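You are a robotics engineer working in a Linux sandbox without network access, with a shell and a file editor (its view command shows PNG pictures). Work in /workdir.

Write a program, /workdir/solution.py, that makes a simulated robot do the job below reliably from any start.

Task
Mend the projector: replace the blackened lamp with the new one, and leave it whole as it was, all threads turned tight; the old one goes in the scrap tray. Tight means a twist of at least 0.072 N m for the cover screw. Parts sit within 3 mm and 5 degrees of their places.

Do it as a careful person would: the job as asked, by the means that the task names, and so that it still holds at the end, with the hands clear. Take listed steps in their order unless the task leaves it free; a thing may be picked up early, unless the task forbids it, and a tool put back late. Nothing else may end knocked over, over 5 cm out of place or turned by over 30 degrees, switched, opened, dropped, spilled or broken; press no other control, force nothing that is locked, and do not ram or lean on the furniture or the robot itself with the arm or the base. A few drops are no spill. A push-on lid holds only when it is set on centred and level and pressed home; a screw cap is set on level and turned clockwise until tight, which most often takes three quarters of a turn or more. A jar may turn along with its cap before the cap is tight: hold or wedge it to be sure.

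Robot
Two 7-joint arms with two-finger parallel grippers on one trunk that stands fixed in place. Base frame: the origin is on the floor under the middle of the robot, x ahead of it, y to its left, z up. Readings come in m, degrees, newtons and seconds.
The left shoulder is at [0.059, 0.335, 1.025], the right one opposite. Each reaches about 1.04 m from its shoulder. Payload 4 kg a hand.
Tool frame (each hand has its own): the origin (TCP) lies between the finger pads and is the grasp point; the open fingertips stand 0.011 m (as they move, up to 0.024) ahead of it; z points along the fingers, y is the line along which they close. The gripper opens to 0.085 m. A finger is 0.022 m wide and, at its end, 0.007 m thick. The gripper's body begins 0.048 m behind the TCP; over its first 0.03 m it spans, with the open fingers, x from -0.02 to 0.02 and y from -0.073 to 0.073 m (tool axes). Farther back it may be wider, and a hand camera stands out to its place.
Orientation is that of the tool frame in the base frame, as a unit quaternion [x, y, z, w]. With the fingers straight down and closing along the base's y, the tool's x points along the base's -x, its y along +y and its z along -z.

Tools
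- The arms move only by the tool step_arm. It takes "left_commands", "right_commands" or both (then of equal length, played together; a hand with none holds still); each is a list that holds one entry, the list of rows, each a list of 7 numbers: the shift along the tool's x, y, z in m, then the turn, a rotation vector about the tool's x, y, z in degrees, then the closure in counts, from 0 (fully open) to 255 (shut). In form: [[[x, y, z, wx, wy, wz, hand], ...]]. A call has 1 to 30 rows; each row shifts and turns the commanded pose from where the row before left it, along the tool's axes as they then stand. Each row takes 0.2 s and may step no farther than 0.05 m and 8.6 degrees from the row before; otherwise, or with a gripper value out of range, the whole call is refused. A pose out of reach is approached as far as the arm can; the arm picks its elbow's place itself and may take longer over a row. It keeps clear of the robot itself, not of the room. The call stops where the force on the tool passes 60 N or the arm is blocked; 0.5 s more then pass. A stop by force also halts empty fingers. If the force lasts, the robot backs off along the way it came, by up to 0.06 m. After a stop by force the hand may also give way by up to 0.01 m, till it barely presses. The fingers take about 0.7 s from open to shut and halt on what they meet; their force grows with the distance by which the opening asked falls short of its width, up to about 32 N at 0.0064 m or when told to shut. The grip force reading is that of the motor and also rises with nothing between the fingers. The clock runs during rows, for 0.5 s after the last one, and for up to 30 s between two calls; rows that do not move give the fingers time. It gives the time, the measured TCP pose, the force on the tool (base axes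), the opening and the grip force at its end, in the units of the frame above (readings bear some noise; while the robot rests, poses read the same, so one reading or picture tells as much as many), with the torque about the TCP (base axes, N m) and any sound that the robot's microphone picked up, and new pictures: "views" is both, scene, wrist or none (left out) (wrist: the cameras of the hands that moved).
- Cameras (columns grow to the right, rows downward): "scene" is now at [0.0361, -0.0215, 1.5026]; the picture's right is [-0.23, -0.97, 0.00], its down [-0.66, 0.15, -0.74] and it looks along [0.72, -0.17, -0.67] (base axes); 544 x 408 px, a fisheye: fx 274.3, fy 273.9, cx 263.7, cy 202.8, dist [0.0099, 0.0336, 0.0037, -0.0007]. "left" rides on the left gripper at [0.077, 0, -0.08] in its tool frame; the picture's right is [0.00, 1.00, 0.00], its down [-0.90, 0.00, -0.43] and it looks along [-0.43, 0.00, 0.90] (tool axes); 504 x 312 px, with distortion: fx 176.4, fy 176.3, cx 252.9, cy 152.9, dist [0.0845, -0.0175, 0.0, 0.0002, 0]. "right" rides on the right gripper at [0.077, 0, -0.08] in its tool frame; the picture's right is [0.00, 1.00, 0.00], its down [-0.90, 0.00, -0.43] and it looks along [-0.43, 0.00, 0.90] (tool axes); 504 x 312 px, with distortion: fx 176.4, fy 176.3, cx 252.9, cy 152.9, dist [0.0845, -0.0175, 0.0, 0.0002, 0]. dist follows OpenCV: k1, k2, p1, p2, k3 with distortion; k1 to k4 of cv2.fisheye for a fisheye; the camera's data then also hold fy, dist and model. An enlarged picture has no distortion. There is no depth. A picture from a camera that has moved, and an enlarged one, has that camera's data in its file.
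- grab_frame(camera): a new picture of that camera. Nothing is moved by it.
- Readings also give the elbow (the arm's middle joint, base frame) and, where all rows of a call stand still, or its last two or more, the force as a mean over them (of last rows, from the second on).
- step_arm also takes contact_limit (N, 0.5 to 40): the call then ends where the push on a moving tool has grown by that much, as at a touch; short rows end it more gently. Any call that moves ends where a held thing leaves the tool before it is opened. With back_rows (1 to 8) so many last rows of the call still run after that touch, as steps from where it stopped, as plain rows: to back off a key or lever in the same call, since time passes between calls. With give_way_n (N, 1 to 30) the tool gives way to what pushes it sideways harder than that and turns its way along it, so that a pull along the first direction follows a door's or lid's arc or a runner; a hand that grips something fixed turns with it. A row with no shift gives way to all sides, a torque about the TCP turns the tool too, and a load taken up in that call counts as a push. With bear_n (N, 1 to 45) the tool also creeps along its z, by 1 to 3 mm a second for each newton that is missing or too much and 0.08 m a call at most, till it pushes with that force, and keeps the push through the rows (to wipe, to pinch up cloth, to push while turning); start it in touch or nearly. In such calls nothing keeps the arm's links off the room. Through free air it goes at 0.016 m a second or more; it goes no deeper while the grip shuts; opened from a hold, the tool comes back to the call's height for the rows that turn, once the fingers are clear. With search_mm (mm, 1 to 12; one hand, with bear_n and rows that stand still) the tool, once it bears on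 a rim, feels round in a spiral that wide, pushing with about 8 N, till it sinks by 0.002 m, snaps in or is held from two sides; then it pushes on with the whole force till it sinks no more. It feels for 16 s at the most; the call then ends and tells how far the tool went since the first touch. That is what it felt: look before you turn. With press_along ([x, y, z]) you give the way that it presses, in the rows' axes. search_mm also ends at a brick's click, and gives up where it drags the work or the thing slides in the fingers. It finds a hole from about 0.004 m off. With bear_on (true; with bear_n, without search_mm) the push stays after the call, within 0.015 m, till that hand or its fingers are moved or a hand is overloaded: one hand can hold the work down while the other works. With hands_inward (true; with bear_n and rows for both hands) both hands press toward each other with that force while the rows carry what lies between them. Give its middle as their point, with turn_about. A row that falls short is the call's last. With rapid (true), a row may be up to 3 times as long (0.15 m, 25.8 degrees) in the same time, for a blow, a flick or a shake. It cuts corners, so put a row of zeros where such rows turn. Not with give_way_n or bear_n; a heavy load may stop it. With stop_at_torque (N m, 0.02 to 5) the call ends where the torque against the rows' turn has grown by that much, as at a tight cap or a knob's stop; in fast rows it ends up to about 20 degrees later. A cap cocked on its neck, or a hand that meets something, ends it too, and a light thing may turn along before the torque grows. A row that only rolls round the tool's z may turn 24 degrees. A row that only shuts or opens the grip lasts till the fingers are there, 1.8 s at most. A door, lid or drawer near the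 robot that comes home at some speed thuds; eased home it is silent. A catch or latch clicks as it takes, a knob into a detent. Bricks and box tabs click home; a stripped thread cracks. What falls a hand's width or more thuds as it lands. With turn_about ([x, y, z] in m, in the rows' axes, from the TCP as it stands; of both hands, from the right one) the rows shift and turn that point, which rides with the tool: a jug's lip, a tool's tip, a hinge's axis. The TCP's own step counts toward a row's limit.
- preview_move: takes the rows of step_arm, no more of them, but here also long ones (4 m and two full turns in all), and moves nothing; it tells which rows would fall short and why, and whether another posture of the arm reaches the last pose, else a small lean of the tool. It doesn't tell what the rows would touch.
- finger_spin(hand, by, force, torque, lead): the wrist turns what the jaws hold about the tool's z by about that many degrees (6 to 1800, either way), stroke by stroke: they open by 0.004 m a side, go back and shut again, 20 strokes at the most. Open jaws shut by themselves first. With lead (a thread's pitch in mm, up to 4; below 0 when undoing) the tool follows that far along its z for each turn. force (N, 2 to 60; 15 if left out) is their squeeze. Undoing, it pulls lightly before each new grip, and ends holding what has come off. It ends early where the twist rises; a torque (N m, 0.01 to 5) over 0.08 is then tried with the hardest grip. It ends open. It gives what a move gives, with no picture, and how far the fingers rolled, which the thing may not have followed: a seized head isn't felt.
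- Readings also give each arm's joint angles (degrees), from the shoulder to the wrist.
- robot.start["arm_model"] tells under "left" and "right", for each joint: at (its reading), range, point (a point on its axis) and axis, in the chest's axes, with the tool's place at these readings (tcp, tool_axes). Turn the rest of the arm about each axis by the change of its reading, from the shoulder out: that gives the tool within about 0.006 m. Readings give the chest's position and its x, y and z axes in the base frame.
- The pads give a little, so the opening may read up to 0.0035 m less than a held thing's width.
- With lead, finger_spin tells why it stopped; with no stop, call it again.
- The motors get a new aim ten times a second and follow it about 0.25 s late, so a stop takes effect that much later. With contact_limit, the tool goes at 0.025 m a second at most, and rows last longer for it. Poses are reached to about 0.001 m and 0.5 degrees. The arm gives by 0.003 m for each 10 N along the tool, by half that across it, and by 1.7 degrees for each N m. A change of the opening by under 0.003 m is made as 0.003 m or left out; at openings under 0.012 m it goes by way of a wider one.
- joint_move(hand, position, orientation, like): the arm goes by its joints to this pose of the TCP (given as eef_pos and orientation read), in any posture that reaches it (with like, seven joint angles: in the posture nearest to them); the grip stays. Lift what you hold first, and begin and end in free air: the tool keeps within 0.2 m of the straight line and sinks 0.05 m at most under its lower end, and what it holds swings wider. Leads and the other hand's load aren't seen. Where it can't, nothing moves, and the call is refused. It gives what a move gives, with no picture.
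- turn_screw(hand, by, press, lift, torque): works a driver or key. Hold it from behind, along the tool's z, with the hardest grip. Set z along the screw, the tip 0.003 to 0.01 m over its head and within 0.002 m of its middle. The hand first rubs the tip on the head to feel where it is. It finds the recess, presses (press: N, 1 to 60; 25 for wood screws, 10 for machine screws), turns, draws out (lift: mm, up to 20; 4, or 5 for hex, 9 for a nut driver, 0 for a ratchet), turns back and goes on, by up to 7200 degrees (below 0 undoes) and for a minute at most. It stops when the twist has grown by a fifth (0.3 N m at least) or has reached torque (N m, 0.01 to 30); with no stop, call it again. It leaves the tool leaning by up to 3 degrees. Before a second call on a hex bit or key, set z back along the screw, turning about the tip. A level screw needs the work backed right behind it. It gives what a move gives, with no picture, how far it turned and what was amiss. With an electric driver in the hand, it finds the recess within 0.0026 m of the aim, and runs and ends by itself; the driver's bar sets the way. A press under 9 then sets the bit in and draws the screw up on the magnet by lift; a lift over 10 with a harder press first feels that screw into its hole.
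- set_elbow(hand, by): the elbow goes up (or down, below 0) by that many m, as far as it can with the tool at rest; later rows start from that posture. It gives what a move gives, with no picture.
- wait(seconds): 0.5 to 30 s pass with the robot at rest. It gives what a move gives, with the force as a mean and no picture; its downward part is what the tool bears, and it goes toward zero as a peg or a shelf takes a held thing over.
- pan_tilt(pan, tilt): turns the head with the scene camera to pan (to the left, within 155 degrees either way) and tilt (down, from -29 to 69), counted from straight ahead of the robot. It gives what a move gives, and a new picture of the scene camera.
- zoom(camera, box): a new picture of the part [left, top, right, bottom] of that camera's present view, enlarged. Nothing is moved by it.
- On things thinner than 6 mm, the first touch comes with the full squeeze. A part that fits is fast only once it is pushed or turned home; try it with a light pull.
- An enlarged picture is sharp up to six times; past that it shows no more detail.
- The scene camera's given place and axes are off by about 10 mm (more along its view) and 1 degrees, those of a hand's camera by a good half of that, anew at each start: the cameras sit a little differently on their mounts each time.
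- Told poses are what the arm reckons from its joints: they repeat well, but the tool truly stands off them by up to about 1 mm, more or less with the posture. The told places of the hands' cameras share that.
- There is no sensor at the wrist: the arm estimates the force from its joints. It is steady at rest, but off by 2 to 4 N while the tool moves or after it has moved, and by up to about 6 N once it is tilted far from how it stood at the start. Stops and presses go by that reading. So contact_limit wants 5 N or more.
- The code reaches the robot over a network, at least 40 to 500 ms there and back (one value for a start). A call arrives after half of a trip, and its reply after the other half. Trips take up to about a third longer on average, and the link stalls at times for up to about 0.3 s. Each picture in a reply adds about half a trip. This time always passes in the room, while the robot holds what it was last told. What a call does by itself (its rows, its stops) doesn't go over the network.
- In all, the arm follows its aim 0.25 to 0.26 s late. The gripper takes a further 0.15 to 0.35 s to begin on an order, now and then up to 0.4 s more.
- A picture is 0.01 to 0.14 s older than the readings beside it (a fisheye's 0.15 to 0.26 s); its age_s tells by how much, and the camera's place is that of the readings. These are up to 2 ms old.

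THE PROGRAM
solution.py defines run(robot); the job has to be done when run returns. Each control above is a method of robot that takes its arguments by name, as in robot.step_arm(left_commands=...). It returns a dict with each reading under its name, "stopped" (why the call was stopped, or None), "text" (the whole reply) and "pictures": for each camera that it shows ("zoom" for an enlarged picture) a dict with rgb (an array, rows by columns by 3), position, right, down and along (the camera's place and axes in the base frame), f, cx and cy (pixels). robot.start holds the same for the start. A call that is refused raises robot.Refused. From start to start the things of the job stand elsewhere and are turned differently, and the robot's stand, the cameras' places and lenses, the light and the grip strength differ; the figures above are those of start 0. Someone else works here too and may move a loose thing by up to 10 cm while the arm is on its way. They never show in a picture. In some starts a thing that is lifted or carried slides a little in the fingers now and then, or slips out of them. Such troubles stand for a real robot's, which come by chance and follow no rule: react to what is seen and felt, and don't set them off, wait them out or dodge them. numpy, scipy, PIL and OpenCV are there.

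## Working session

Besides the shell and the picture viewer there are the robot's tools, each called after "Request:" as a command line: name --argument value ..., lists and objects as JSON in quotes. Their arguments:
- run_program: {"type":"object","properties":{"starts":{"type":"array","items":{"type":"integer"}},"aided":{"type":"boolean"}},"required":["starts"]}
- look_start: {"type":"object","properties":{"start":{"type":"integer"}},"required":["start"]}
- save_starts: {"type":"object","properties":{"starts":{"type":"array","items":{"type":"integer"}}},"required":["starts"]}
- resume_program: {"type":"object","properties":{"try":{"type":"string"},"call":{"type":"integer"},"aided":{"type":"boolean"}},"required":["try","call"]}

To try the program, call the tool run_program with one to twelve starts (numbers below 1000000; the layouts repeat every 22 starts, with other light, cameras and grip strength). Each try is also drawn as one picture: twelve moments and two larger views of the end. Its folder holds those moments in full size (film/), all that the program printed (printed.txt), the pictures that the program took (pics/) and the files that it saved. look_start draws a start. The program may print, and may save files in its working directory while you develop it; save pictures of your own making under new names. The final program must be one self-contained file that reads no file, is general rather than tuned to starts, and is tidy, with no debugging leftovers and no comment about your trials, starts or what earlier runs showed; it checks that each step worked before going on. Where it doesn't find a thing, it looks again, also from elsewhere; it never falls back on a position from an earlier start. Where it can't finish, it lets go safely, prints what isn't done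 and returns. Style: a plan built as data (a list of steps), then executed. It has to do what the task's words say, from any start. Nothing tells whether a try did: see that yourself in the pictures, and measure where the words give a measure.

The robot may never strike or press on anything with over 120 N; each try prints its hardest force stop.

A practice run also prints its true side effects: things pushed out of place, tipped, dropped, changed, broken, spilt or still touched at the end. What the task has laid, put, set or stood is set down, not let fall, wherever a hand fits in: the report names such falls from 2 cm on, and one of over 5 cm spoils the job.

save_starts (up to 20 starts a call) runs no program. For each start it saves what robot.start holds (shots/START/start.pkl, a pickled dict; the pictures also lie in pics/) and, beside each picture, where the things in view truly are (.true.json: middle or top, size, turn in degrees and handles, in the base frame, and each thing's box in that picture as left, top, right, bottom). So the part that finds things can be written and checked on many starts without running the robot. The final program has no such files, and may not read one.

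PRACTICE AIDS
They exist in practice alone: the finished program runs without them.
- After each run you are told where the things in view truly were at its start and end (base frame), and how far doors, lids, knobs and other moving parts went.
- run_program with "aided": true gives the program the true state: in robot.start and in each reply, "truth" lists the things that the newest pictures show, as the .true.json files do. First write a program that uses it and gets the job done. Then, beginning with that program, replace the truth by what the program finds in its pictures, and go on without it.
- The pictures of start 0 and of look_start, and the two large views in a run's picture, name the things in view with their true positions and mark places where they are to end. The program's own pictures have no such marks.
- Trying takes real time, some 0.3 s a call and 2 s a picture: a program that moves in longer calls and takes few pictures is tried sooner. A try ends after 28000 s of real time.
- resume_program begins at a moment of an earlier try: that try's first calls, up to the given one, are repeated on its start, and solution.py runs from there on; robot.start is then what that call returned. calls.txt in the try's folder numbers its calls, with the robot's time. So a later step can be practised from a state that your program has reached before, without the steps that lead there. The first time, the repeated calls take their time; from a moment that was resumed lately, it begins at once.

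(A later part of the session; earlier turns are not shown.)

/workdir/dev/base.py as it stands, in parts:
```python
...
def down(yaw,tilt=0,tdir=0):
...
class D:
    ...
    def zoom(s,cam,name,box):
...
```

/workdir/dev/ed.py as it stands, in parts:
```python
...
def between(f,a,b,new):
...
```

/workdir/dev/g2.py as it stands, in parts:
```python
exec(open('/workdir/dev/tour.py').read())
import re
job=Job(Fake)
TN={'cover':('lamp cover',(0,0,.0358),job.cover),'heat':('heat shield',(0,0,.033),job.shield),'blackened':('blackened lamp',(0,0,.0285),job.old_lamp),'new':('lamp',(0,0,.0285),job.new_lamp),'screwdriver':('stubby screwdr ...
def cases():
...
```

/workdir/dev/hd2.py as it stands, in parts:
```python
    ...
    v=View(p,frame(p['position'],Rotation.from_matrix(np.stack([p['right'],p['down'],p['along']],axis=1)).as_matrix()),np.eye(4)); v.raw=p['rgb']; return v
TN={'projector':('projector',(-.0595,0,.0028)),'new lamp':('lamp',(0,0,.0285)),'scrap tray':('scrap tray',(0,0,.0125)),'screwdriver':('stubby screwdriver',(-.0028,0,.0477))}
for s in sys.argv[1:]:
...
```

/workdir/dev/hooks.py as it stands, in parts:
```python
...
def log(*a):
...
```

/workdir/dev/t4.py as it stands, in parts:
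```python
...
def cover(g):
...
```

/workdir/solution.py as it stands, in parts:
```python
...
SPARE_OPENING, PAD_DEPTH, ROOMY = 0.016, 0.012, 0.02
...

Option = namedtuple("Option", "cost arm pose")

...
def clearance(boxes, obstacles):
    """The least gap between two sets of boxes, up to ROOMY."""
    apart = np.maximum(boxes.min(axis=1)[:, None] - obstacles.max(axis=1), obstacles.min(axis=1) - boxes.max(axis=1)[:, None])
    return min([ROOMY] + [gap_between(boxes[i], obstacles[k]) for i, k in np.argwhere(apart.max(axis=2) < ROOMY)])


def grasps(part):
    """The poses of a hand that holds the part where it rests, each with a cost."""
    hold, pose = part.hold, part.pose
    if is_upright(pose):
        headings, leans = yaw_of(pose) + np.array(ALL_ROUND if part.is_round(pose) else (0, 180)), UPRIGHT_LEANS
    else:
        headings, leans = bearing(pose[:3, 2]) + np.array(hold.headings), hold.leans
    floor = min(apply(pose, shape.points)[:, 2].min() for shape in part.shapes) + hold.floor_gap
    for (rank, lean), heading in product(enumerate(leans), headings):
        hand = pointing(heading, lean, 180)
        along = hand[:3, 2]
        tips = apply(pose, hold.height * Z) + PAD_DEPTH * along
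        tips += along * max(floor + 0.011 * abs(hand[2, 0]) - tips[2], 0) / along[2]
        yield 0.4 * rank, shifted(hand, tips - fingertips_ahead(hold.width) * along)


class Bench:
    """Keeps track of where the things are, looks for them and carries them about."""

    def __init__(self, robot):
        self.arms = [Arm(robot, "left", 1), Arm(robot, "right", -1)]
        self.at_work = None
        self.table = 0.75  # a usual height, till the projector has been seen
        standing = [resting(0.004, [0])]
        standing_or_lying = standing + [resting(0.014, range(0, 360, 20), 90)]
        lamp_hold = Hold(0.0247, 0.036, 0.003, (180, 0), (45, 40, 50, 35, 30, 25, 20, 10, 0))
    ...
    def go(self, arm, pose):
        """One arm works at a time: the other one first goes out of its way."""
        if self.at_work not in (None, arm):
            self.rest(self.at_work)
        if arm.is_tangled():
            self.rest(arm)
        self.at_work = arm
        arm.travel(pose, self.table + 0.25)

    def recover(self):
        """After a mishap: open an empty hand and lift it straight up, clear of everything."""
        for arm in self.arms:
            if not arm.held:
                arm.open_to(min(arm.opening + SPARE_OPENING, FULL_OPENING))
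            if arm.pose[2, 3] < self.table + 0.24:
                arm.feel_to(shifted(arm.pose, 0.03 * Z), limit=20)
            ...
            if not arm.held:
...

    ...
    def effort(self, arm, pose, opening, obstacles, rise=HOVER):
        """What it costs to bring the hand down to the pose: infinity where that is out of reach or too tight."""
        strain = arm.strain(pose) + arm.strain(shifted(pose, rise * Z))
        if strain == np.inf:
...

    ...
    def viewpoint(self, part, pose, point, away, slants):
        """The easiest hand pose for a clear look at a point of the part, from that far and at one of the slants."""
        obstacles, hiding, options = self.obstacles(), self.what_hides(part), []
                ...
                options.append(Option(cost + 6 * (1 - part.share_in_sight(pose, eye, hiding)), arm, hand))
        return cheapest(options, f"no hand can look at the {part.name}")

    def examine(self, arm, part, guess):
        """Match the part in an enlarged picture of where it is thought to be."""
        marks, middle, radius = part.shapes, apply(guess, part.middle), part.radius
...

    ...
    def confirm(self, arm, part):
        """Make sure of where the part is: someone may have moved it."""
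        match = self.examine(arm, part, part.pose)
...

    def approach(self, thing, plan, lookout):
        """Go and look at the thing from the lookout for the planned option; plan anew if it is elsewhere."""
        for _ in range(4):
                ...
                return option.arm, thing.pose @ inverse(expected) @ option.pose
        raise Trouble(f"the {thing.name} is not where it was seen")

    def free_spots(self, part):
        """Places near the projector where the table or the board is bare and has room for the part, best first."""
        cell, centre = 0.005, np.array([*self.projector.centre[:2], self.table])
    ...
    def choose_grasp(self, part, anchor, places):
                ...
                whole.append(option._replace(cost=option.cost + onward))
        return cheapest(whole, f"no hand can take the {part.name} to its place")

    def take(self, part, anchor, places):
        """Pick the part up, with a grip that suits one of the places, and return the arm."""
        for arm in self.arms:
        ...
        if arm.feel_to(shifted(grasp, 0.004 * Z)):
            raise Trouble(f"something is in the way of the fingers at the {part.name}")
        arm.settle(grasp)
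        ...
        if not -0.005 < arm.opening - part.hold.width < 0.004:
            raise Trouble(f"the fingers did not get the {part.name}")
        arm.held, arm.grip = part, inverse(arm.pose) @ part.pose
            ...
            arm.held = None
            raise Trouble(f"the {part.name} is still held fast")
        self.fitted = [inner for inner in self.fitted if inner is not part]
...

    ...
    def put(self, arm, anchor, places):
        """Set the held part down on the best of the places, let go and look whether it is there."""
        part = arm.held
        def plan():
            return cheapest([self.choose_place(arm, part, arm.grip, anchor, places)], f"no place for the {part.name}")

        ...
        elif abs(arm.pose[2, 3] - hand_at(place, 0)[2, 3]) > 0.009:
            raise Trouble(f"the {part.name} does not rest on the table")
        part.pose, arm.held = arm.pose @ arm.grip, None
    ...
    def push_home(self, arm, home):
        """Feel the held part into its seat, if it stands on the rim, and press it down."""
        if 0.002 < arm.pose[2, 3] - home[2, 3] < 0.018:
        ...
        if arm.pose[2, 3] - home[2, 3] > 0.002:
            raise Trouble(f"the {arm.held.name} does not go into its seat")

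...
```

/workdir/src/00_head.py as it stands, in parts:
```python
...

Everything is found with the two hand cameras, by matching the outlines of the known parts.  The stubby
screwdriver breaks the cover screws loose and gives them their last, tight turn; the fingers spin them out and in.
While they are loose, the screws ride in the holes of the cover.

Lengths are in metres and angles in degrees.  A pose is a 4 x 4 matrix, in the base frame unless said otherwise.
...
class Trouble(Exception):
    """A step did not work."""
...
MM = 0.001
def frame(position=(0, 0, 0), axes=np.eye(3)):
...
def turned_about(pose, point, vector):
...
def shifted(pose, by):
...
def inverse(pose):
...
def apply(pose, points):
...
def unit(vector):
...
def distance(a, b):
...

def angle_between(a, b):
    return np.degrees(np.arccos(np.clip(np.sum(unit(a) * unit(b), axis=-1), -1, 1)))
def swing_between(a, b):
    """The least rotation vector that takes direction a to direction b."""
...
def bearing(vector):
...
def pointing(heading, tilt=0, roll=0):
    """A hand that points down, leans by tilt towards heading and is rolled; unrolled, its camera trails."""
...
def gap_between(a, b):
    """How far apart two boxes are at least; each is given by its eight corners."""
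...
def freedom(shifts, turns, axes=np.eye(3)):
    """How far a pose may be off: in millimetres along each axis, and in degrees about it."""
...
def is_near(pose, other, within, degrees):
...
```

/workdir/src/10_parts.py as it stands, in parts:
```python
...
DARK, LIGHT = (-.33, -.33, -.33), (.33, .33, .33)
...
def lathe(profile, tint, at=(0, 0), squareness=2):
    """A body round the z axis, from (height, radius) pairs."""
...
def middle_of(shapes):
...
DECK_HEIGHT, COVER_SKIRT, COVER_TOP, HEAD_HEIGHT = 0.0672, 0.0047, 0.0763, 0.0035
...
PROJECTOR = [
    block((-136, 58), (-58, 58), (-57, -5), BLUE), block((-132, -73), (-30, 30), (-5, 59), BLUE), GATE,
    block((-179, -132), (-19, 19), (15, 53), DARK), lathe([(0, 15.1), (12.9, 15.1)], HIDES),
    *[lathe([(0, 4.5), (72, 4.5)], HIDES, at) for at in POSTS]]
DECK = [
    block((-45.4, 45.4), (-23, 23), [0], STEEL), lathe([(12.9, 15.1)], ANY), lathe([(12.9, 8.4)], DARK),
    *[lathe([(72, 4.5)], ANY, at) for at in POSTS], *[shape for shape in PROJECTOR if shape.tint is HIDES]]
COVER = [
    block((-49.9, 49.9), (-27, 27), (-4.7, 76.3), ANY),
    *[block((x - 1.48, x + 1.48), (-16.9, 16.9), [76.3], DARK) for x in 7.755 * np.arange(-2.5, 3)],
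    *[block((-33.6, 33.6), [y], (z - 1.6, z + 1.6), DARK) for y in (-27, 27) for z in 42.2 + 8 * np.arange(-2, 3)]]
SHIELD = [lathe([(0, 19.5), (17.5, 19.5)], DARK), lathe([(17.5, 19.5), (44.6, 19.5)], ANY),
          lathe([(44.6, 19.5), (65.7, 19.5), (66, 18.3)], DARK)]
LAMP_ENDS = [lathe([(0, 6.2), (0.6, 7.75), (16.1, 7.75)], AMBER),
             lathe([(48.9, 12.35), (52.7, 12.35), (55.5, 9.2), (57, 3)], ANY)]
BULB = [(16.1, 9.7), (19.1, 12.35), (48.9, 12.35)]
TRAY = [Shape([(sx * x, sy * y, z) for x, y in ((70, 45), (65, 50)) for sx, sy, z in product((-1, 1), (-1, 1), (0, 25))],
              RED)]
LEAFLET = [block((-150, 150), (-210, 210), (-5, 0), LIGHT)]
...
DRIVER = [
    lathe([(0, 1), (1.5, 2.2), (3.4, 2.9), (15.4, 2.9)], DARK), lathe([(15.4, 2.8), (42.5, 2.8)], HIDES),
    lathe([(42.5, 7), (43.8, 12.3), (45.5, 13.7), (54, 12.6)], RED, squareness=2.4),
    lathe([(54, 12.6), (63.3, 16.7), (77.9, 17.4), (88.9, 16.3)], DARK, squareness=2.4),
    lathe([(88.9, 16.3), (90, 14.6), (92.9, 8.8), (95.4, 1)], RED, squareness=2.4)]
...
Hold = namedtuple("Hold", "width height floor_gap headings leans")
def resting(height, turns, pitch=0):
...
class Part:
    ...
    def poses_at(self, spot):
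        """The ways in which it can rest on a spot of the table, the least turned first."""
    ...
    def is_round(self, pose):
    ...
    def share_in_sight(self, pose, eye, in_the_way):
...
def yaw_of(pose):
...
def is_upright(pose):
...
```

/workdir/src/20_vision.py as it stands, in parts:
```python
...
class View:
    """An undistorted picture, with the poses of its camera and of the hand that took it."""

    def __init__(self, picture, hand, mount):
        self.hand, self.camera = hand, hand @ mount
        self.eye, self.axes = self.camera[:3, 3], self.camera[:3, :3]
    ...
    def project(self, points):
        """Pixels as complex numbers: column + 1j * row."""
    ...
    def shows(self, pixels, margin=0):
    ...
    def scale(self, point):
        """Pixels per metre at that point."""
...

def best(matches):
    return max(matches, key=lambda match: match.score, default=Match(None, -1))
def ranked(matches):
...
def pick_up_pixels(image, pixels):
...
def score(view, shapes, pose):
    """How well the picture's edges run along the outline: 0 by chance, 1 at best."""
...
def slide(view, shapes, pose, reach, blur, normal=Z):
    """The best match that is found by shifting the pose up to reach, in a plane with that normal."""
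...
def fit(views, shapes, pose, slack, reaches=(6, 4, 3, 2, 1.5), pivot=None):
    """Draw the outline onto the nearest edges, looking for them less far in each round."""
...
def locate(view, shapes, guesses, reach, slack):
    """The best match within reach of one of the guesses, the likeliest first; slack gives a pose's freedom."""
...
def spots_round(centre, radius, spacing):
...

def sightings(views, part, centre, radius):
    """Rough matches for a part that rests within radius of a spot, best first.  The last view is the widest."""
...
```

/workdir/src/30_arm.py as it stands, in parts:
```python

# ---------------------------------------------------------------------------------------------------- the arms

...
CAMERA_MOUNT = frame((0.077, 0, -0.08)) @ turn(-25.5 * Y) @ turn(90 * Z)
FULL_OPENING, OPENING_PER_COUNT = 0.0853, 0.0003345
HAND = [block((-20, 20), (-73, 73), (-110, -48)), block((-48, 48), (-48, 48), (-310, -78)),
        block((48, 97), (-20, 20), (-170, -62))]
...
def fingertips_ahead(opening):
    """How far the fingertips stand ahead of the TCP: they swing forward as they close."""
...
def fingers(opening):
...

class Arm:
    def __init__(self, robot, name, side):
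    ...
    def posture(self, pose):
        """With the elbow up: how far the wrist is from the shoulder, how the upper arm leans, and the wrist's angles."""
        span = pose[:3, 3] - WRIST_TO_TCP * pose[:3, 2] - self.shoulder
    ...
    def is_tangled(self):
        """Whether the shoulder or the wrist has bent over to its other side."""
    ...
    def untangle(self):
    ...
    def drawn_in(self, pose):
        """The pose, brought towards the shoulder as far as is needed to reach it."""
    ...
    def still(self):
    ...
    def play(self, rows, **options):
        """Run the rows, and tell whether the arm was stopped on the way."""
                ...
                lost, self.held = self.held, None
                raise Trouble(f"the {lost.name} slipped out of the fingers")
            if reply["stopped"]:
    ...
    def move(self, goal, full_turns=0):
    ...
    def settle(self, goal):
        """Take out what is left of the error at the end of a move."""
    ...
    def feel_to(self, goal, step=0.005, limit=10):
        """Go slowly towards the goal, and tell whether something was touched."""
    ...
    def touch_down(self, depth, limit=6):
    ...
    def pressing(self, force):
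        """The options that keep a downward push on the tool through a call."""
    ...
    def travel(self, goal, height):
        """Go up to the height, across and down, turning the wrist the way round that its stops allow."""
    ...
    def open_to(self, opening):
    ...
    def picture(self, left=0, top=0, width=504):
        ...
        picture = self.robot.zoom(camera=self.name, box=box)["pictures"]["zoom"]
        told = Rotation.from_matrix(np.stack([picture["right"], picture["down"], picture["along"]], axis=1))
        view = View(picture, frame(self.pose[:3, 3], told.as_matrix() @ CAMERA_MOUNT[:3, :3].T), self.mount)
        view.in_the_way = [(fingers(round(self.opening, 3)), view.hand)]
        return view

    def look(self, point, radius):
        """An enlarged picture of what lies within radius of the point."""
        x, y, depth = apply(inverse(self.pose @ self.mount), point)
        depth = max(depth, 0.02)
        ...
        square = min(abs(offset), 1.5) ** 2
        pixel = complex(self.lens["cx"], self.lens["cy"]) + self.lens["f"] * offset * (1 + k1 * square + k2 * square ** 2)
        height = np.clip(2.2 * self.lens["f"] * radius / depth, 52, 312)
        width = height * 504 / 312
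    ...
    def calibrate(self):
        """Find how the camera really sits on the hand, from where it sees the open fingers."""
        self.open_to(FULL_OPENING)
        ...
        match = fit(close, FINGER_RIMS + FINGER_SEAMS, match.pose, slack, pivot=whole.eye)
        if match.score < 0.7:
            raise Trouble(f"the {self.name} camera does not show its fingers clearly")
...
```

View /workdir/pics/m.png

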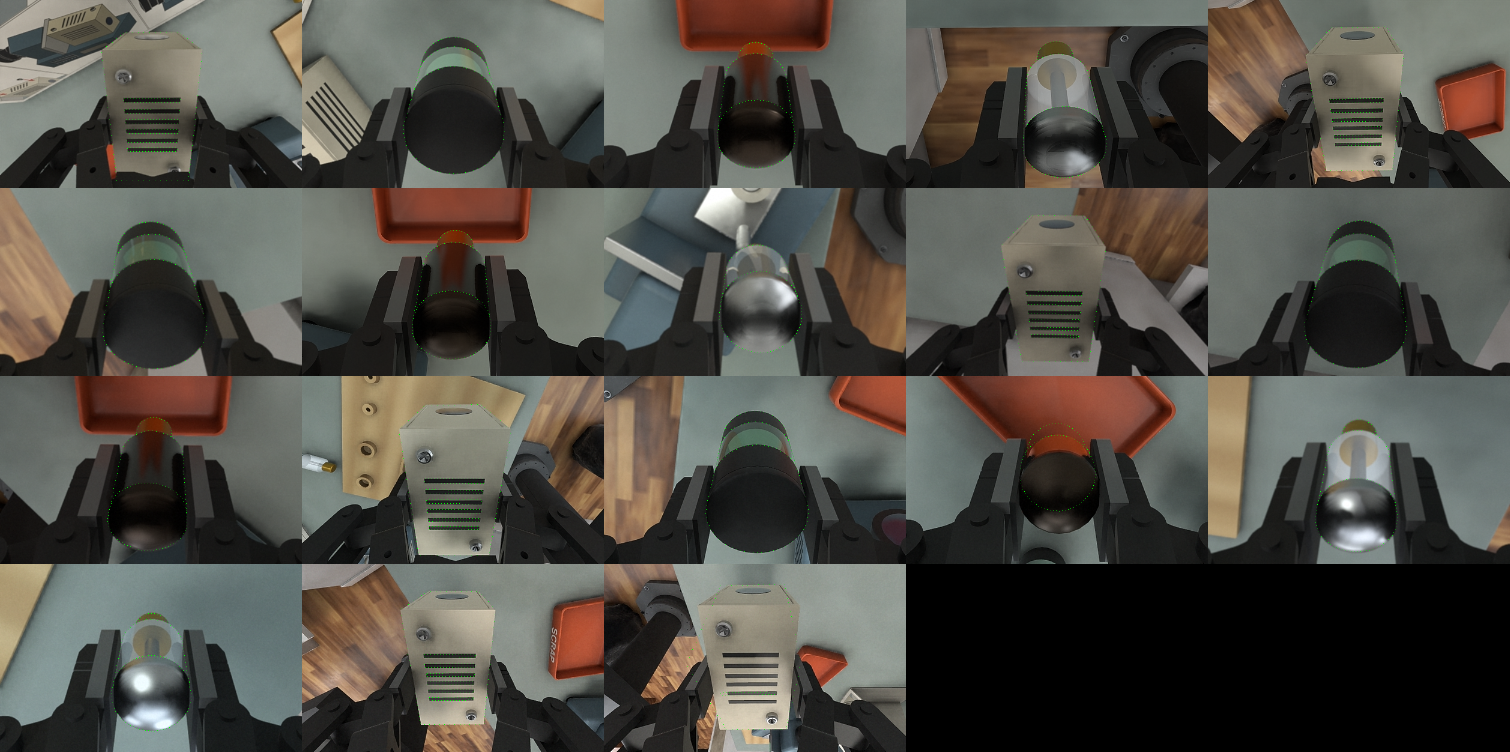

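```bash
cd /workdir && cp -r src src_old && python3 - <<'E'
import sys; sys.path.insert(0,'/workdir/dev'); from ed import *
sub(H,"""Everything is found with the two hand cameras, by matching the outlines of the known parts.  The stubby
screwdriver breaks the cover screws loose and gives them their last, tight turn; the fingers spin them out and in.
While they are loose, the screws ride in the holes of the cover.
""","""The head camera finds the parts and the hand cameras measure them, both by matching known outlines.  The stubby
screwdriver breaks the cover screws loose and gives them their last, tight turn; the fingers spin them out and in.
While they are loose, the screws ride in the holes of the cover.
""")
sub(H,'''def angle_between(a, b):''','''def level_distance(a, b):
    return np.linalg.norm(np.subtract(a, b)[..., :2], axis=-1)


def angle_between(a, b):''')
sub(V,'''def best(matches):''','''def told_axes(picture):
    return Rotation.from_matrix(np.stack([picture["right"], picture["down"], picture["along"]], axis=1)).as_matrix()


def best(matches):''')
sub(V,'''"""An undistorted picture, with the poses of its camera and of the hand that took it."""

    def __init__(self, picture, hand, mount):
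        self.hand, self.camera = hand, hand @ mount''','''"""An undistorted picture, with the poses of its camera and of the hand or head that took it."""

    def __init__(self, picture, hand, mount):
        self.hand, self.camera = hand, hand @ mount''')
between(V,"def sightings(",None,'''def sightings(views, part, shapes, centre, radius):
    """Rough matches for a part that rests within radius of a spot, best first.  The last view is the widest."""
    spacing, found = max(0.5 * part.radius, 0.07), []
    for spot in spots_round(centre, radius + spacing / 2, spacing).reshape(-1, 3):
        poses = part.poses_at(spot)
        middle = apply(poses[0], part.middle)
        margins = [(part.radius + spacing / 2) * view.scale(middle) for view in views[:-1]] + [0]
        view = next((v for v, margin in zip(views, margins) if v.shows(v.project(middle), margin)), None)
        if not view or distance(spot, centre) > radius + spacing / 2:
            continue
        if part.share_in_sight(poses[0], view.eye, view.in_the_way) > 0.3:
            blur = float(np.clip(round(0.06 * part.radius * view.scale(middle)), 1, 3))
            hidden, view.in_the_way = view.in_the_way, []
            matches = ranked(slide(view, shapes, pose, 0.6 * spacing, blur) for pose in poses)
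            found += [(match, view) for match in matches[:2]]
            view.in_the_way = hidden
    found.sort(key=lambda pair: -pair[0].score)
    fitted = [fit([view], shapes, match.pose, part.slack(match.pose), (8, 6, 4, 3, 2)) for match, view in found[:16]]
    distinct = []
    for match in ranked(fitted):
        if all(distance(match.pose[:3, 3], other.pose[:3, 3]) > 0.03 for other in distinct):
            distinct.append(match)
    return distinct


def bare_room(view, spots, sample):
    """For a grid of spots: how many cells it is to the rim of the plain surface that most of the sample lies on."""
    pixels, image = view.project(spots), cv2.GaussianBlur(view.rgb, (0, 0), 1)
    colours = np.log(0.02 + np.dstack([pick_up_pixels(image[..., channel], pixels) for channel in range(3)]))

    def alike(some, colour):
        return (np.ptp(some - colour, axis=-1) < 0.16) & (abs(some[..., 1] - colour[1]) < 0.35)

    usual = max(colours[sample][::10], key=lambda colour: alike(colours[sample], colour).sum())
    usual = np.median(colours[sample & alike(colours, usual)], axis=0)
    bare = view.shows(pixels, 3) & alike(colours, usual)
    patches = cv2.connectedComponents(np.uint8(bare))[1]
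    return cv2.distanceTransform(np.uint8(bare & np.isin(patches, patches[sample])), cv2.DIST_L2, 5)
''')
sub(A,"---- the arms","--- the robot")
sub(A,'''class Arm:''','''class Head:
    """The camera that overlooks the table."""

    def __init__(self, robot):
        self.robot, self.lens, self.mount = robot, robot.start["pictures"]["scene"], np.eye(4)

    def face(self, point):
        way = point - self.lens["position"]
        reply = self.robot.pan_tilt(pan=float(bearing(way)), tilt=float(min(angle_between(way, Z) - 90, 69)))
        self.lens = reply["pictures"]["scene"]

    def look(self, point, radius):
        """An enlarged picture of what lies within radius of the point."""
        way = (point - self.lens["position"]) @ told_axes(self.lens)
        pixel = [self.lens["cx"], self.lens["cy"]] + self.lens["f"] * np.radians(angle_between(way, Z)) * unit(way[:2])
        half = np.clip(self.lens["f"] * np.arctan(radius / np.linalg.norm(way)), 45, 200)
        pixel = np.clip(pixel, half, np.array(self.lens["rgb"].shape[1::-1]) - half)
        box = [round(edge) for edge in (*(pixel - half), *(pixel + half))]
        picture = self.robot.zoom(camera="scene", box=box)["pictures"]["zoom"]
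        return View(picture, frame(picture["position"], told_axes(picture)), self.mount)

    def overview(self, centre):
        self.face(centre)
        across = unit(np.cross(Z, centre - self.lens["position"]))
        return [self.look(centre + shift * across, 0.35) for shift in (0, 0.33, -0.33)] + [self.look(centre, 0.9)]

    def calibrate(self, shapes, pose):
        """Find how the camera really sits, from where it sees a thing whose pose is known."""
        middle, slack = apply(pose, middle_of(shapes)), freedom((10, 10, 10), (1, 1, 1))
        self.face(middle)
        view = self.look(middle, 0.2)
        match = slide(view, shapes, pose, 0.06, 2, view.axes[:, 2])
        match = fit([view], shapes, match.pose, slack, (12, 8, 6, 4, 3, 2), view.eye)
        if match.score > 0.5:
            self.mount = inverse(view.hand) @ pose @ inverse(match.pose) @ view.camera


class Arm:''')
between(A,"        told = Rotation","        view.in_the_way = [(fingers",'''        view = View(picture, frame(self.pose[:3, 3], told_axes(picture) @ CAMERA_MOUNT[:3, :3].T), self.mount)
''')
sub(A,'''        view.in_the_way = [(fingers(round(self.opening, 3)), view.hand)]
        return view
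''','''        view.in_the_way = [(fingers(round(self.opening, 3)), view.hand)]
        return view

    def overview(self):
        return [self.picture(left, top, 300) for top, left in product((0, 126), (0, 204))] + [self.picture()]
''')
sub(A,'''        pixel = complex(self.lens["cx"], self.lens["cy"]) + self.lens["f"] * offset * (1 + k1 * square + k2 * square ** 2)
''','''        offset *= 1 + k1 * square + k2 * square ** 2
        pixel = complex(self.lens["cx"], self.lens["cy"]) + self.lens["f"] * offset
''')
sub(A,'''"""Find how the camera really sits on the hand, from where it sees the open fingers."""''','''"""Find how the camera really sits on the hand, from where it sees the open fingers.  Tells if that worked."""''')
between(A,"        if match.score < 0.7:",None,'''        if match.score > 0.7:
            self.mount = inverse(match.pose) @ whole.camera
        return match.score > 0.7

    def check_grip(self):
        """Measure how the part sits in the fingers: it may have slid down, or swung unless it hangs straight."""
        part = self.held
        view = self.look(apply(self.pose @ self.grip, part.middle), part.radius + 0.01)
        pose, hinge = view.hand @ self.grip, view.hand[:3, 1]
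        pads = apply(view.hand, (fingertips_ahead(self.opening) - PAD_DEPTH) * Z)
        may_swing = not part.is_round(part.origin)
        slack = freedom((2, 1, 2), (0.3, 3 * may_swing, 2), view.hand[:3, :3])
        guesses = [shifted(turned_about(pose, pads, swing * hinge), MM * (across * np.cross(hinge, Z) - drop * Z))
                   for swing in (range(-32, 33, 4) if may_swing else [0])
                   for across, drop in product((-3, 0, 3), range(-12, 28, 3))]
        rough = sorted(guesses, key=lambda guess: -score(view, part.shapes, guess))
        matches = [fit([view], part.shapes, guess, slack, (10, 6, 4, 3, 2, 1.5)) for guess in [pose] + rough[:4]]
        match = max(matches, key=lambda m: m.score - 8 * distance(apply(m.pose @ inverse(pose), pads), pads))
        if match.score > 0.5:
            self.grip = inverse(view.hand) @ match.pose
''')
sub(A,"FULL_OPENING, OPENING_PER_COUNT = 0.0853, 0.0003345","FULL_OPENING, OPENING_PER_COUNT = 0.0853, 0.0003345\nPAD_DEPTH = 0.012  # from the fingertips back to the middle of the pads")
sub(A,'''                raise Trouble(f"the {lost.name} slipped out of the fingers")''','''                raise Trouble(f"the {lost.name} slipped out of the fingers")''')
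sub(A,'''"""With the elbow up: how far the wrist is from the shoulder, how the upper arm leans, and the wrist's angles."""''','''"""With the elbow up: the wrist's distance from the shoulder, the upper arm's lean and the wrist's angles."""''')
E
cat > src/40_bench.py <<'E'


# ---------------------------------------------------------------------------------------------------- the bench

FAIR_MATCH, CLEAR_MATCH, SURE_MATCH = 0.45, 0.6, 0.75
HOVER = 0.085  # a grip begins and ends this far over its place
SPARE_OPENING, ROOMY = 0.016, 0.02
WORK_AREA = 0.48  # round the projector; farther out there may be a wall
ALL_ROUND, HALF_ROUND = range(0, 360, 15), range(-90, 90, 10)
UPRIGHT_LEANS = (0, 5, -5, 10, -10, 15, -15, 20, -20, 25, -25)
LYING_LEANS = (45, 40, 50, 35, 30, 25, 20, 10, 0)
# Where the left hand overlooks the table, mirrored for the right one: heading, tilt, roll, x, y and height.
LOOKOUTS = [(10, 17, 0, 0.53, 0.2, 0.32), (-25, 25, 180, 0.585, 0.09, 0.35), (5, 25, 180, 0.637, 0.385, 0.35)]

Option = namedtuple("Option", "cost arm pose")


class HeldFast(Trouble):
    """A part does not come away under a light pull."""


def cheapest(options, trouble):
    option = min(options, key=lambda option: option.cost, default=Option(np.inf, None, None))
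    if option.cost == np.inf:
        raise Trouble(trouble)
    return option


def clearance(boxes, obstacles):
    """The least gap between two sets of boxes, up to ROOMY."""
    low, high = boxes.min(axis=1)[:, None], boxes.max(axis=1)[:, None]
    apart = np.maximum(low - obstacles.max(axis=1), obstacles.min(axis=1) - high).max(axis=2)
    return min([ROOMY] + [gap_between(boxes[i], obstacles[k]) for i, k in np.argwhere(apart < ROOMY)])


def grasps(part, pose):
    """The poses of a hand that holds the part where it rests, each with a cost."""
    hold = part.hold
    if is_upright(pose):
        headings, leans = yaw_of(pose) + np.array(ALL_ROUND if part.is_round(pose) else (0, 180)), UPRIGHT_LEANS
    else:
        headings, leans = bearing(pose[:3, 2]) + np.array(hold.headings), hold.leans
    floor = min(apply(pose, shape.points)[:, 2].min() for shape in part.shapes) + hold.floor_gap
    for (rank, lean), heading in product(enumerate(leans), headings):
        hand = pointing(heading, lean, 180)
        along = hand[:3, 2]
        tips = apply(pose, hold.height * Z) + PAD_DEPTH * along
        tips += along * max(floor + 0.011 * abs(hand[2, 0]) - tips[2], 0) / along[2]
        yield 0.4 * rank, shifted(hand, tips - fingertips_ahead(hold.width) * along)


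class Bench:
    """Keeps track of where the things are, looks for them and carries them about."""

    def __init__(self, robot):
        self.head, self.arms = Head(robot), [Arm(robot, "left", 1), Arm(robot, "right", -1)]
        self.at_work = None
        self.table = 0.75  # a usual height, till the projector has been seen
        lamp_stances = [resting(0.004, [0]), resting(0.014, range(0, 360, 20), 90)]
        lamp_hold = Hold(0.0247, 0.036, 0.003, (180, 0), LYING_LEANS)
        self.projector = Part("projector", PROJECTOR, [resting(DECK_HEIGHT, ALL_ROUND)])
        self.leaflet = Part("leaflet", LEAFLET, [resting(0.137, ALL_ROUND, -60)])
        self.tray = Part("scrap tray", TRAY, [resting(0, HALF_ROUND)])
        self.driver = Part("screwdriver", DRIVER, [resting(0.0155, ALL_ROUND, 83.5)],
                           Hold(0.035, 0.0735, 0.0065, (180,), (25, 20, 30, 15, 10, 5, 0)))
        self.new_lamp = Part("new lamp", [*LAMP_ENDS, lathe(BULB, LIGHT)], lamp_stances, lamp_hold)
        self.old_lamp = Part("blackened lamp", [*LAMP_ENDS, lathe(BULB, DARK)], lamp_stances, lamp_hold)
        self.shield = Part("heat shield", SHIELD, [resting(0.004, [0]), resting(0.022, range(0, 360, 20), 90)],
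                           Hold(0.039, 0.056, 0.003, (180, 0), LYING_LEANS))
        self.cover = Part("cover", COVER, [resting(0.009, HALF_ROUND)], Hold(0.054, 0.054, 0.003, (), ()))
        self.fitted = [self.old_lamp, self.shield, self.cover]
        self.parts = [self.projector, self.leaflet, self.tray, self.driver, self.new_lamp, *self.fitted]

    # Going about.

    def rest(self, arm):
        arm.travel(shifted(pointing(35 * arm.side), (0.49, 0.4 * arm.side, self.table + 0.31)), self.table + 0.25)
        if arm.is_tangled():
            arm.untangle()

    def make_way(self):
        if self.at_work:
            self.rest(self.at_work)
        self.at_work = None

    def go(self, arm, pose):
        """One arm works at a time: the other one first goes out of its way."""
        if self.at_work is not arm or arm.is_tangled():
            self.make_way()
        self.at_work = arm
        arm.travel(pose, self.table + 0.25)

    def recover(self):
        """After a mishap: open an empty hand and lift it straight up, clear of everything."""
        for arm in self.arms:
            if not arm.held:
                arm.open_to(min(arm.opening + SPARE_OPENING, FULL_OPENING))
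            if arm.pose[2, 3] < self.table + 0.24:
                arm.feel_to(shifted(arm.pose, 0.03 * Z), limit=20)
                arm.move(arm.drawn_in(shifted(arm.pose, (self.table + 0.25 - arm.pose[2, 3]) * Z)))
            if not arm.held:
                arm.open_to(FULL_OPENING)

    def holder(self, part):
        return next((arm for arm in self.arms if arm.held is part), None)

    def usable_arms(self):
        return [arm for arm in self.arms if arm.held] or self.arms

    def known(self, *but):
        return [part for part in self.parts if part.pose is not None and part not in but]

    def obstacles(self, *but):
        return np.reshape([box for part in self.known(*but) for box in part.boxes(part.pose)], (-1, 8, 3))

    def middle_of_work(self):
        return np.array([0.68, 0, self.table] if self.projector.pose is None
                        else [*self.projector.centre[:2], self.table])

    def effort(self, arm, pose, opening, obstacles, rise=HOVER):
        """What it costs to bring the hand down to the pose: infinity where that is out of reach or too tight."""
        strain = arm.strain(pose) + arm.strain(shifted(pose, rise * Z))
        if strain == np.inf:
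            return np.inf
        boxes = apply(pose, [shape.box for shape in HAND + fingers(opening)])
        astray = (abs(boxes[..., 1]) > 0.5) & (level_distance(boxes, self.middle_of_work()) > WORK_AREA + 0.14)
        if boxes[..., 2].min() < self.table or astray.any():
            return np.inf
        gap = clearance(boxes, obstacles)
        return strain + 3 * (1 - gap / ROOMY) if gap > 0.003 else np.inf

    # Finding things.

    def note(self, part, pose):
        part.pose = pose
        if part is self.projector:
            self.table = pose[2, 3] - DECK_HEIGHT
            for inner in self.fitted:
                inner.pose = pose

    def marks(self, part, close):
        """The shapes by which the part is known, from close by or from afar."""
        if part is not self.projector:
            return part.shapes
        return (DECK if close else PROJECTOR) + (COVER if self.cover in self.fitted else [])

    def what_hides(self, part):
        but = [part, self.tray, *([self.cover] if part is self.projector and self.cover in self.fitted else [])]
        return [(other.shapes, other.pose) for other in self.known(*but)]

    def with_what_hides(self, view, part):
        view.in_the_way += self.what_hides(part)
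        view.in_the_way += [(arm.held.shapes, arm.pose @ arm.grip) for arm in self.arms if arm.held]
        return view

    def viewpoint(self, part, pose, point, away, slants):
        """The easiest hand pose for a clear look at a point of the part, from that far and at one of the slants."""
        obstacles, hiding, options = self.obstacles(), self.what_hides(part), []
        for arm, heading, slant in product(self.usable_arms(), ALL_ROUND, slants):
            eye, hand = point - away * pointing(heading, slant)[:3, 2], pointing(heading, slant + 10, 180)
            hand = shifted(hand, eye - apply(hand, arm.mount[:3, 3]))
            cost = self.effort(arm, hand, FULL_OPENING, obstacles, 0) + slants.index(slant)
            if cost < np.inf:
                cost += 2 * distance(arm.pose[:3, 3], eye) + abs(arm.posture(hand).twist - arm.twist) / 180
                options.append(Option(cost + 6 * (1 - part.share_in_sight(pose, eye, hiding)), arm, hand))
        return cheapest(options, f"no hand can look at the {part.name}")

    def examine(self, arm, part, guess, doubt=0.02):
        """Match the part in an enlarged picture of where it is thought to be."""
        middle, radius = apply(guess, part.middle), part.radius
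        if part is self.projector:
            middle, radius = apply(guess, 0.04 * Z), 0.06
        view = self.with_what_hides(arm.look(middle, radius + 0.6 * doubt), part)
        guesses = [turned_about(guess, middle, angle * Z) for angle in ([0] if part.is_round(guess) else [0, -7, 7])]
        if len(part.stances) > 1:
            guesses += part.poses_at([*middle[:2], self.table])
        return locate(view, self.marks(part, True), guesses, doubt, part.slack)

    def verify(self, part, guesses):
        """Take a hand's camera close to each of the guesses, till one of them proves to be the part."""
        found = []
        for guess in guesses:
            if best(found).score > SURE_MATCH:
                break
            try:
                _, arm, pose = self.viewpoint(part, guess, apply(guess, part.middle), 0.22 + part.radius, (30, 45, 15))
            except Trouble:
                continue
            self.go(arm, pose)
            found.append(self.examine(arm, part, self.examine(arm, part, guess, 0.045).pose))
        if best(found).score > CLEAR_MATCH:
            self.note(part, best(found).pose)
        return best(found).score > CLEAR_MATCH

    def lookouts(self, arm):
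        return [shifted(pointing(heading * arm.side, tilt, roll), (x, y * arm.side, self.table + height))
                for heading, tilt, roll, x, y, height in LOOKOUTS]

    def overviews(self):
        """Sets of pictures of the table: first from the head, then from the hands, the nearest lookout first."""
        self.make_way()
        yield self.head.overview(self.middle_of_work())
        stops = [(arm, pose) for arm in self.usable_arms() for pose in self.lookouts(arm)]
        for arm, pose in sorted(stops, key=lambda stop: distance(stop[1][:3, 3], self.middle_of_work())):
            self.go(arm, pose)
            yield arm.overview()

    def sight(self, part, views):
        radius = WORK_AREA + (0.3 if self.projector.pose is None else 0)
        views = [self.with_what_hides(view, part) for view in views]
        return sightings(views, part, self.marks(part, False), self.middle_of_work(), radius)

    def search(self, part):
        for views in self.overviews():
            if self.verify(part, [match.pose for match in self.sight(part, views)[:3] if match.score > FAIR_MATCH]):
                return
        raise Trouble(f"found no {part.name}")

    def find(self, part):
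        """A part that has got lost may have dropped back to where it came from, or into its seat."""
        if part.pose is None and not self.holder(part):
            likely = [] if part.origin is None else [part.origin] + [self.projector.pose] * (part is not self.driver)
            if not self.verify(part, likely):
                self.search(part)

    def confirm(self, arm, part):
        """Make sure of where the part is: someone may have moved it."""
        match = self.examine(arm, part, part.pose)
        if match.score > CLEAR_MATCH:
            self.note(part, match.pose)
        elif not self.verify(part, [part.pose]):
            self.search(part)

    def approach(self, thing, plan, lookout):
        """Go and look at the thing from the lookout for the planned option; plan anew if it is elsewhere."""
        for _ in range(4):
            option, expected = plan(), thing.pose
            self.go(option.arm, lookout(option))
            self.confirm(option.arm, thing)
            if is_near(expected, thing.pose, 0.012, 10):
                self.go(option.arm, lookout(option))
                return option.arm, thing.pose @ inverse(expected) @ option.pose
        raise Trouble(f"the {thing.name} is not where it was seen")

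    def free_spots(self, part):
        """Places near the projector where the table or the board is bare and has room for the part, best first."""
        cell, centre = 0.005, self.middle_of_work()
        spots = spots_round(centre, WORK_AREA + 0.07, cell)
        self.make_way()
        self.head.face(centre)
        view = self.head.look(centre, WORK_AREA + 0.1)
        away = {thing: level_distance(spots, thing.centre) - thing.radius for thing in self.known(self.leaflet)}
        room = cell * np.max([bare_room(view, spots, (away[thing] > 0) & (away[thing] < 0.05))
                              for thing in (self.projector, self.tray, self.driver) if thing in away], axis=0)
        apart = np.min([gaps for thing, gaps in away.items() if thing is not part], axis=0)
        arms = [arm for arm in self.usable_arms() if arm.held or level_distance(arm.shoulder, part.centre) < 0.87]
        handy = np.any([abs(level_distance(spots, arm.shoulder) - 0.56) < 0.14 for arm in arms], axis=0)
        needed, out = 0.07 if part is self.cover else 0.045, level_distance(spots, centre)
        merit = np.minimum(room, needed + 0.03) + 0.5 * np.minimum(apart, 0.14) - 0.1 * out
        merit[~handy | (out > WORK_AREA) | (np.minimum(room, apart) < needed)] = -np.inf
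        found = []
        while len(found) < 12 and merit.max() > -np.inf:
            found.append(spots.reshape(-1, 3)[merit.argmax()])
            merit[level_distance(spots, found[-1]) < 0.05] = -np.inf
        return found

    # Carrying things.  A place is a pose of the part, relative to an anchor, or in the base frame without one.

    def choose_place(self, arm, part, grip, anchor, places):
        base = np.eye(4) if anchor is None else anchor.pose
        obstacles = self.obstacles(part, self.tray, *(self.fitted if anchor is self.projector else []))
        options = [Option(self.effort(arm, base @ place @ inverse(grip), part.hold.width + SPARE_OPENING, obstacles)
                          + rank / len(places), arm, base @ place) for rank, place in enumerate(places)]
        return min(options, key=lambda option: option.cost, default=Option(np.inf, arm, None))

    def choose_grasp(self, part, pose, anchor, places):
        """The easiest way to take the part from the pose to one of the places."""
        obstacles, opening = self.obstacles(part), part.hold.width + SPARE_OPENING
        options = [Option(cost + self.effort(arm, hand, opening, obstacles), arm, hand)
                   for cost, hand in grasps(part, pose) for arm in self.arms]
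        chosen, tried = Option(np.inf, None, None), 0
        for cost, arm, hand in sorted(options, key=lambda option: option.cost):
            if cost >= chosen.cost or tried > 20:
                break
            cost += self.choose_place(arm, part, inverse(hand) @ pose, anchor, places).cost
            tried += cost < np.inf
            if cost < chosen.cost:
                chosen = Option(cost, arm, hand)
        return chosen

    def can_carry(self, part, anchor, places):
        arm = self.holder(part)
        if arm:
            return self.choose_place(arm, part, arm.grip, anchor, places).cost < np.inf
        return self.choose_grasp(part, part.pose, anchor, places).cost < np.inf

    def take(self, part, anchor, places, pull=14):
        """Pick the part up, with a grip that suits one of the places, and return the arm."""
        def plan():
            return cheapest([self.choose_grasp(part, part.pose, anchor, places or [part.pose])],
                            f"no hand can take the {part.name} to its place")

        if self.holder(part):
            return self.holder(part)
        self.find(part)
        arm, grasp = self.approach(self.projector if part in self.fitted else part, plan,
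                                   lambda option: shifted(option.pose, HOVER * Z))
        arm.open_to(part.hold.width + SPARE_OPENING)
        arm.move(shifted(grasp, 0.05 * Z))
        if arm.feel_to(shifted(grasp, 0.004 * Z)):
            raise Trouble(f"something is in the way of the fingers at the {part.name}")
        arm.settle(grasp)
        arm.open_to(0)
        if not -0.005 < arm.opening - part.hold.width < 0.004:
            raise Trouble(f"the fingers did not get the {part.name}")
        grip = inverse(arm.pose) @ part.pose
        if arm.feel_to(shifted(arm.pose, 0.025 * Z), 0.003, pull):
            arm.feel_to(grasp)
            raise HeldFast(f"the {part.name} is still held fast")
        arm.held, arm.grip, part.origin, part.pose = part, grip, part.pose, None
        self.fitted = [inner for inner in self.fitted if inner is not part]
        arm.move(shifted(grasp, HOVER * Z))
        return arm

    def put(self, arm, anchor, places):
        """Set the held part down on the best of the places, let go and look whether it is there."""
        part = arm.held

        def plan():
            return cheapest([self.choose_place(arm, part, arm.grip, anchor, places)], f"no place for the {part.name}")

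        def hand_at(place, lift):
            return arm.drawn_in(shifted(place @ inverse(arm.grip), lift * Z))

        def beside(option):
            hand = hand_at(option.pose, HOVER + 0.01)
            return arm.drawn_in(shifted(hand, -1.2 * part.hold.width * unit(hand[:3, 0] * [1, 1, 0])))

        arm.check_grip()
        if anchor is None:
            place = plan().pose
            self.go(arm, hand_at(place, HOVER))
        else:
            place = self.approach(anchor, plan, beside)[1]
        arm.move(hand_at(place, HOVER))
        arm.check_grip()
        arm.move(hand_at(place, HOVER))
        if not arm.feel_to(hand_at(place, 0.022)):
            arm.settle(hand_at(place, 0.018))
            arm.touch_down(0.028)
        if anchor is self.projector:
            self.push_home(arm, hand_at(place, 0))
        elif abs(arm.pose[2, 3] - hand_at(place, 0)[2, 3]) > 0.012:
            raise Trouble(f"the {part.name} does not rest on the table")
        self.let_go(arm)
        if anchor is self.projector:
            self.check_seat(arm, part)
        else:
            self.confirm(arm, part)

    def let_go(self, arm):
        part, hand = arm.held, arm.pose
        part.pose, arm.held = hand @ arm.grip, None
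        if is_upright(part.pose):
            part.pose = turned_about(part.pose, part.pose[:3, 3], swing_between(part.pose[:3, 2], Z))
        arm.open_to(part.hold.width + SPARE_OPENING)
        arm.feel_to(shifted(hand, 0.04 * Z))
        arm.move(arm.drawn_in(shifted(hand, HOVER * Z)))
        arm.open_to(FULL_OPENING)

    def push_home(self, arm, home):
        """Feel the held part into its seat, if it stands on the rim, and press it down."""
        if 0.0025 < arm.pose[2, 3] - home[2, 3] < 0.018:
            arm.play(arm.still() * 3, search_mm=4, **arm.pressing(10))
        else:
            arm.play(arm.still() * 4, **arm.pressing(10))
        if arm.pose[2, 3] - home[2, 3] > 0.0025:
            arm.check_grip()
            if (arm.pose @ arm.grip - self.projector.pose)[2, 3] > 0.0025:
                raise Trouble(f"the {arm.held.name} does not go into its seat")

    def check_seat(self, arm, part):
        """Look whether the part stands in its seat, and not higher up."""
        others = self.fitted
        self.fitted = others + [part]
        self.confirm(arm, self.projector)
        view = self.with_what_hides(arm.look(part.centre, part.radius + 0.012), part)
        match = best(fit([view], part.shapes, shifted(part.pose, lift * Z), freedom((0.5, 0.5, 1), (0, 0, 0)))
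                     for lift in (0, 0.006, 0.013))
        if match.score < FAIR_MATCH or match.pose[2, 3] - part.pose[2, 3] > 0.004:
            self.fitted, part.pose = others, None if match.score < FAIR_MATCH else match.pose
            raise Trouble(f"the {part.name} is not in its seat")

    def carry(self, part, anchor, places, pull=14):
        self.put(self.take(part, anchor, places, pull), anchor, places)
E
```

```text
(no output)
```

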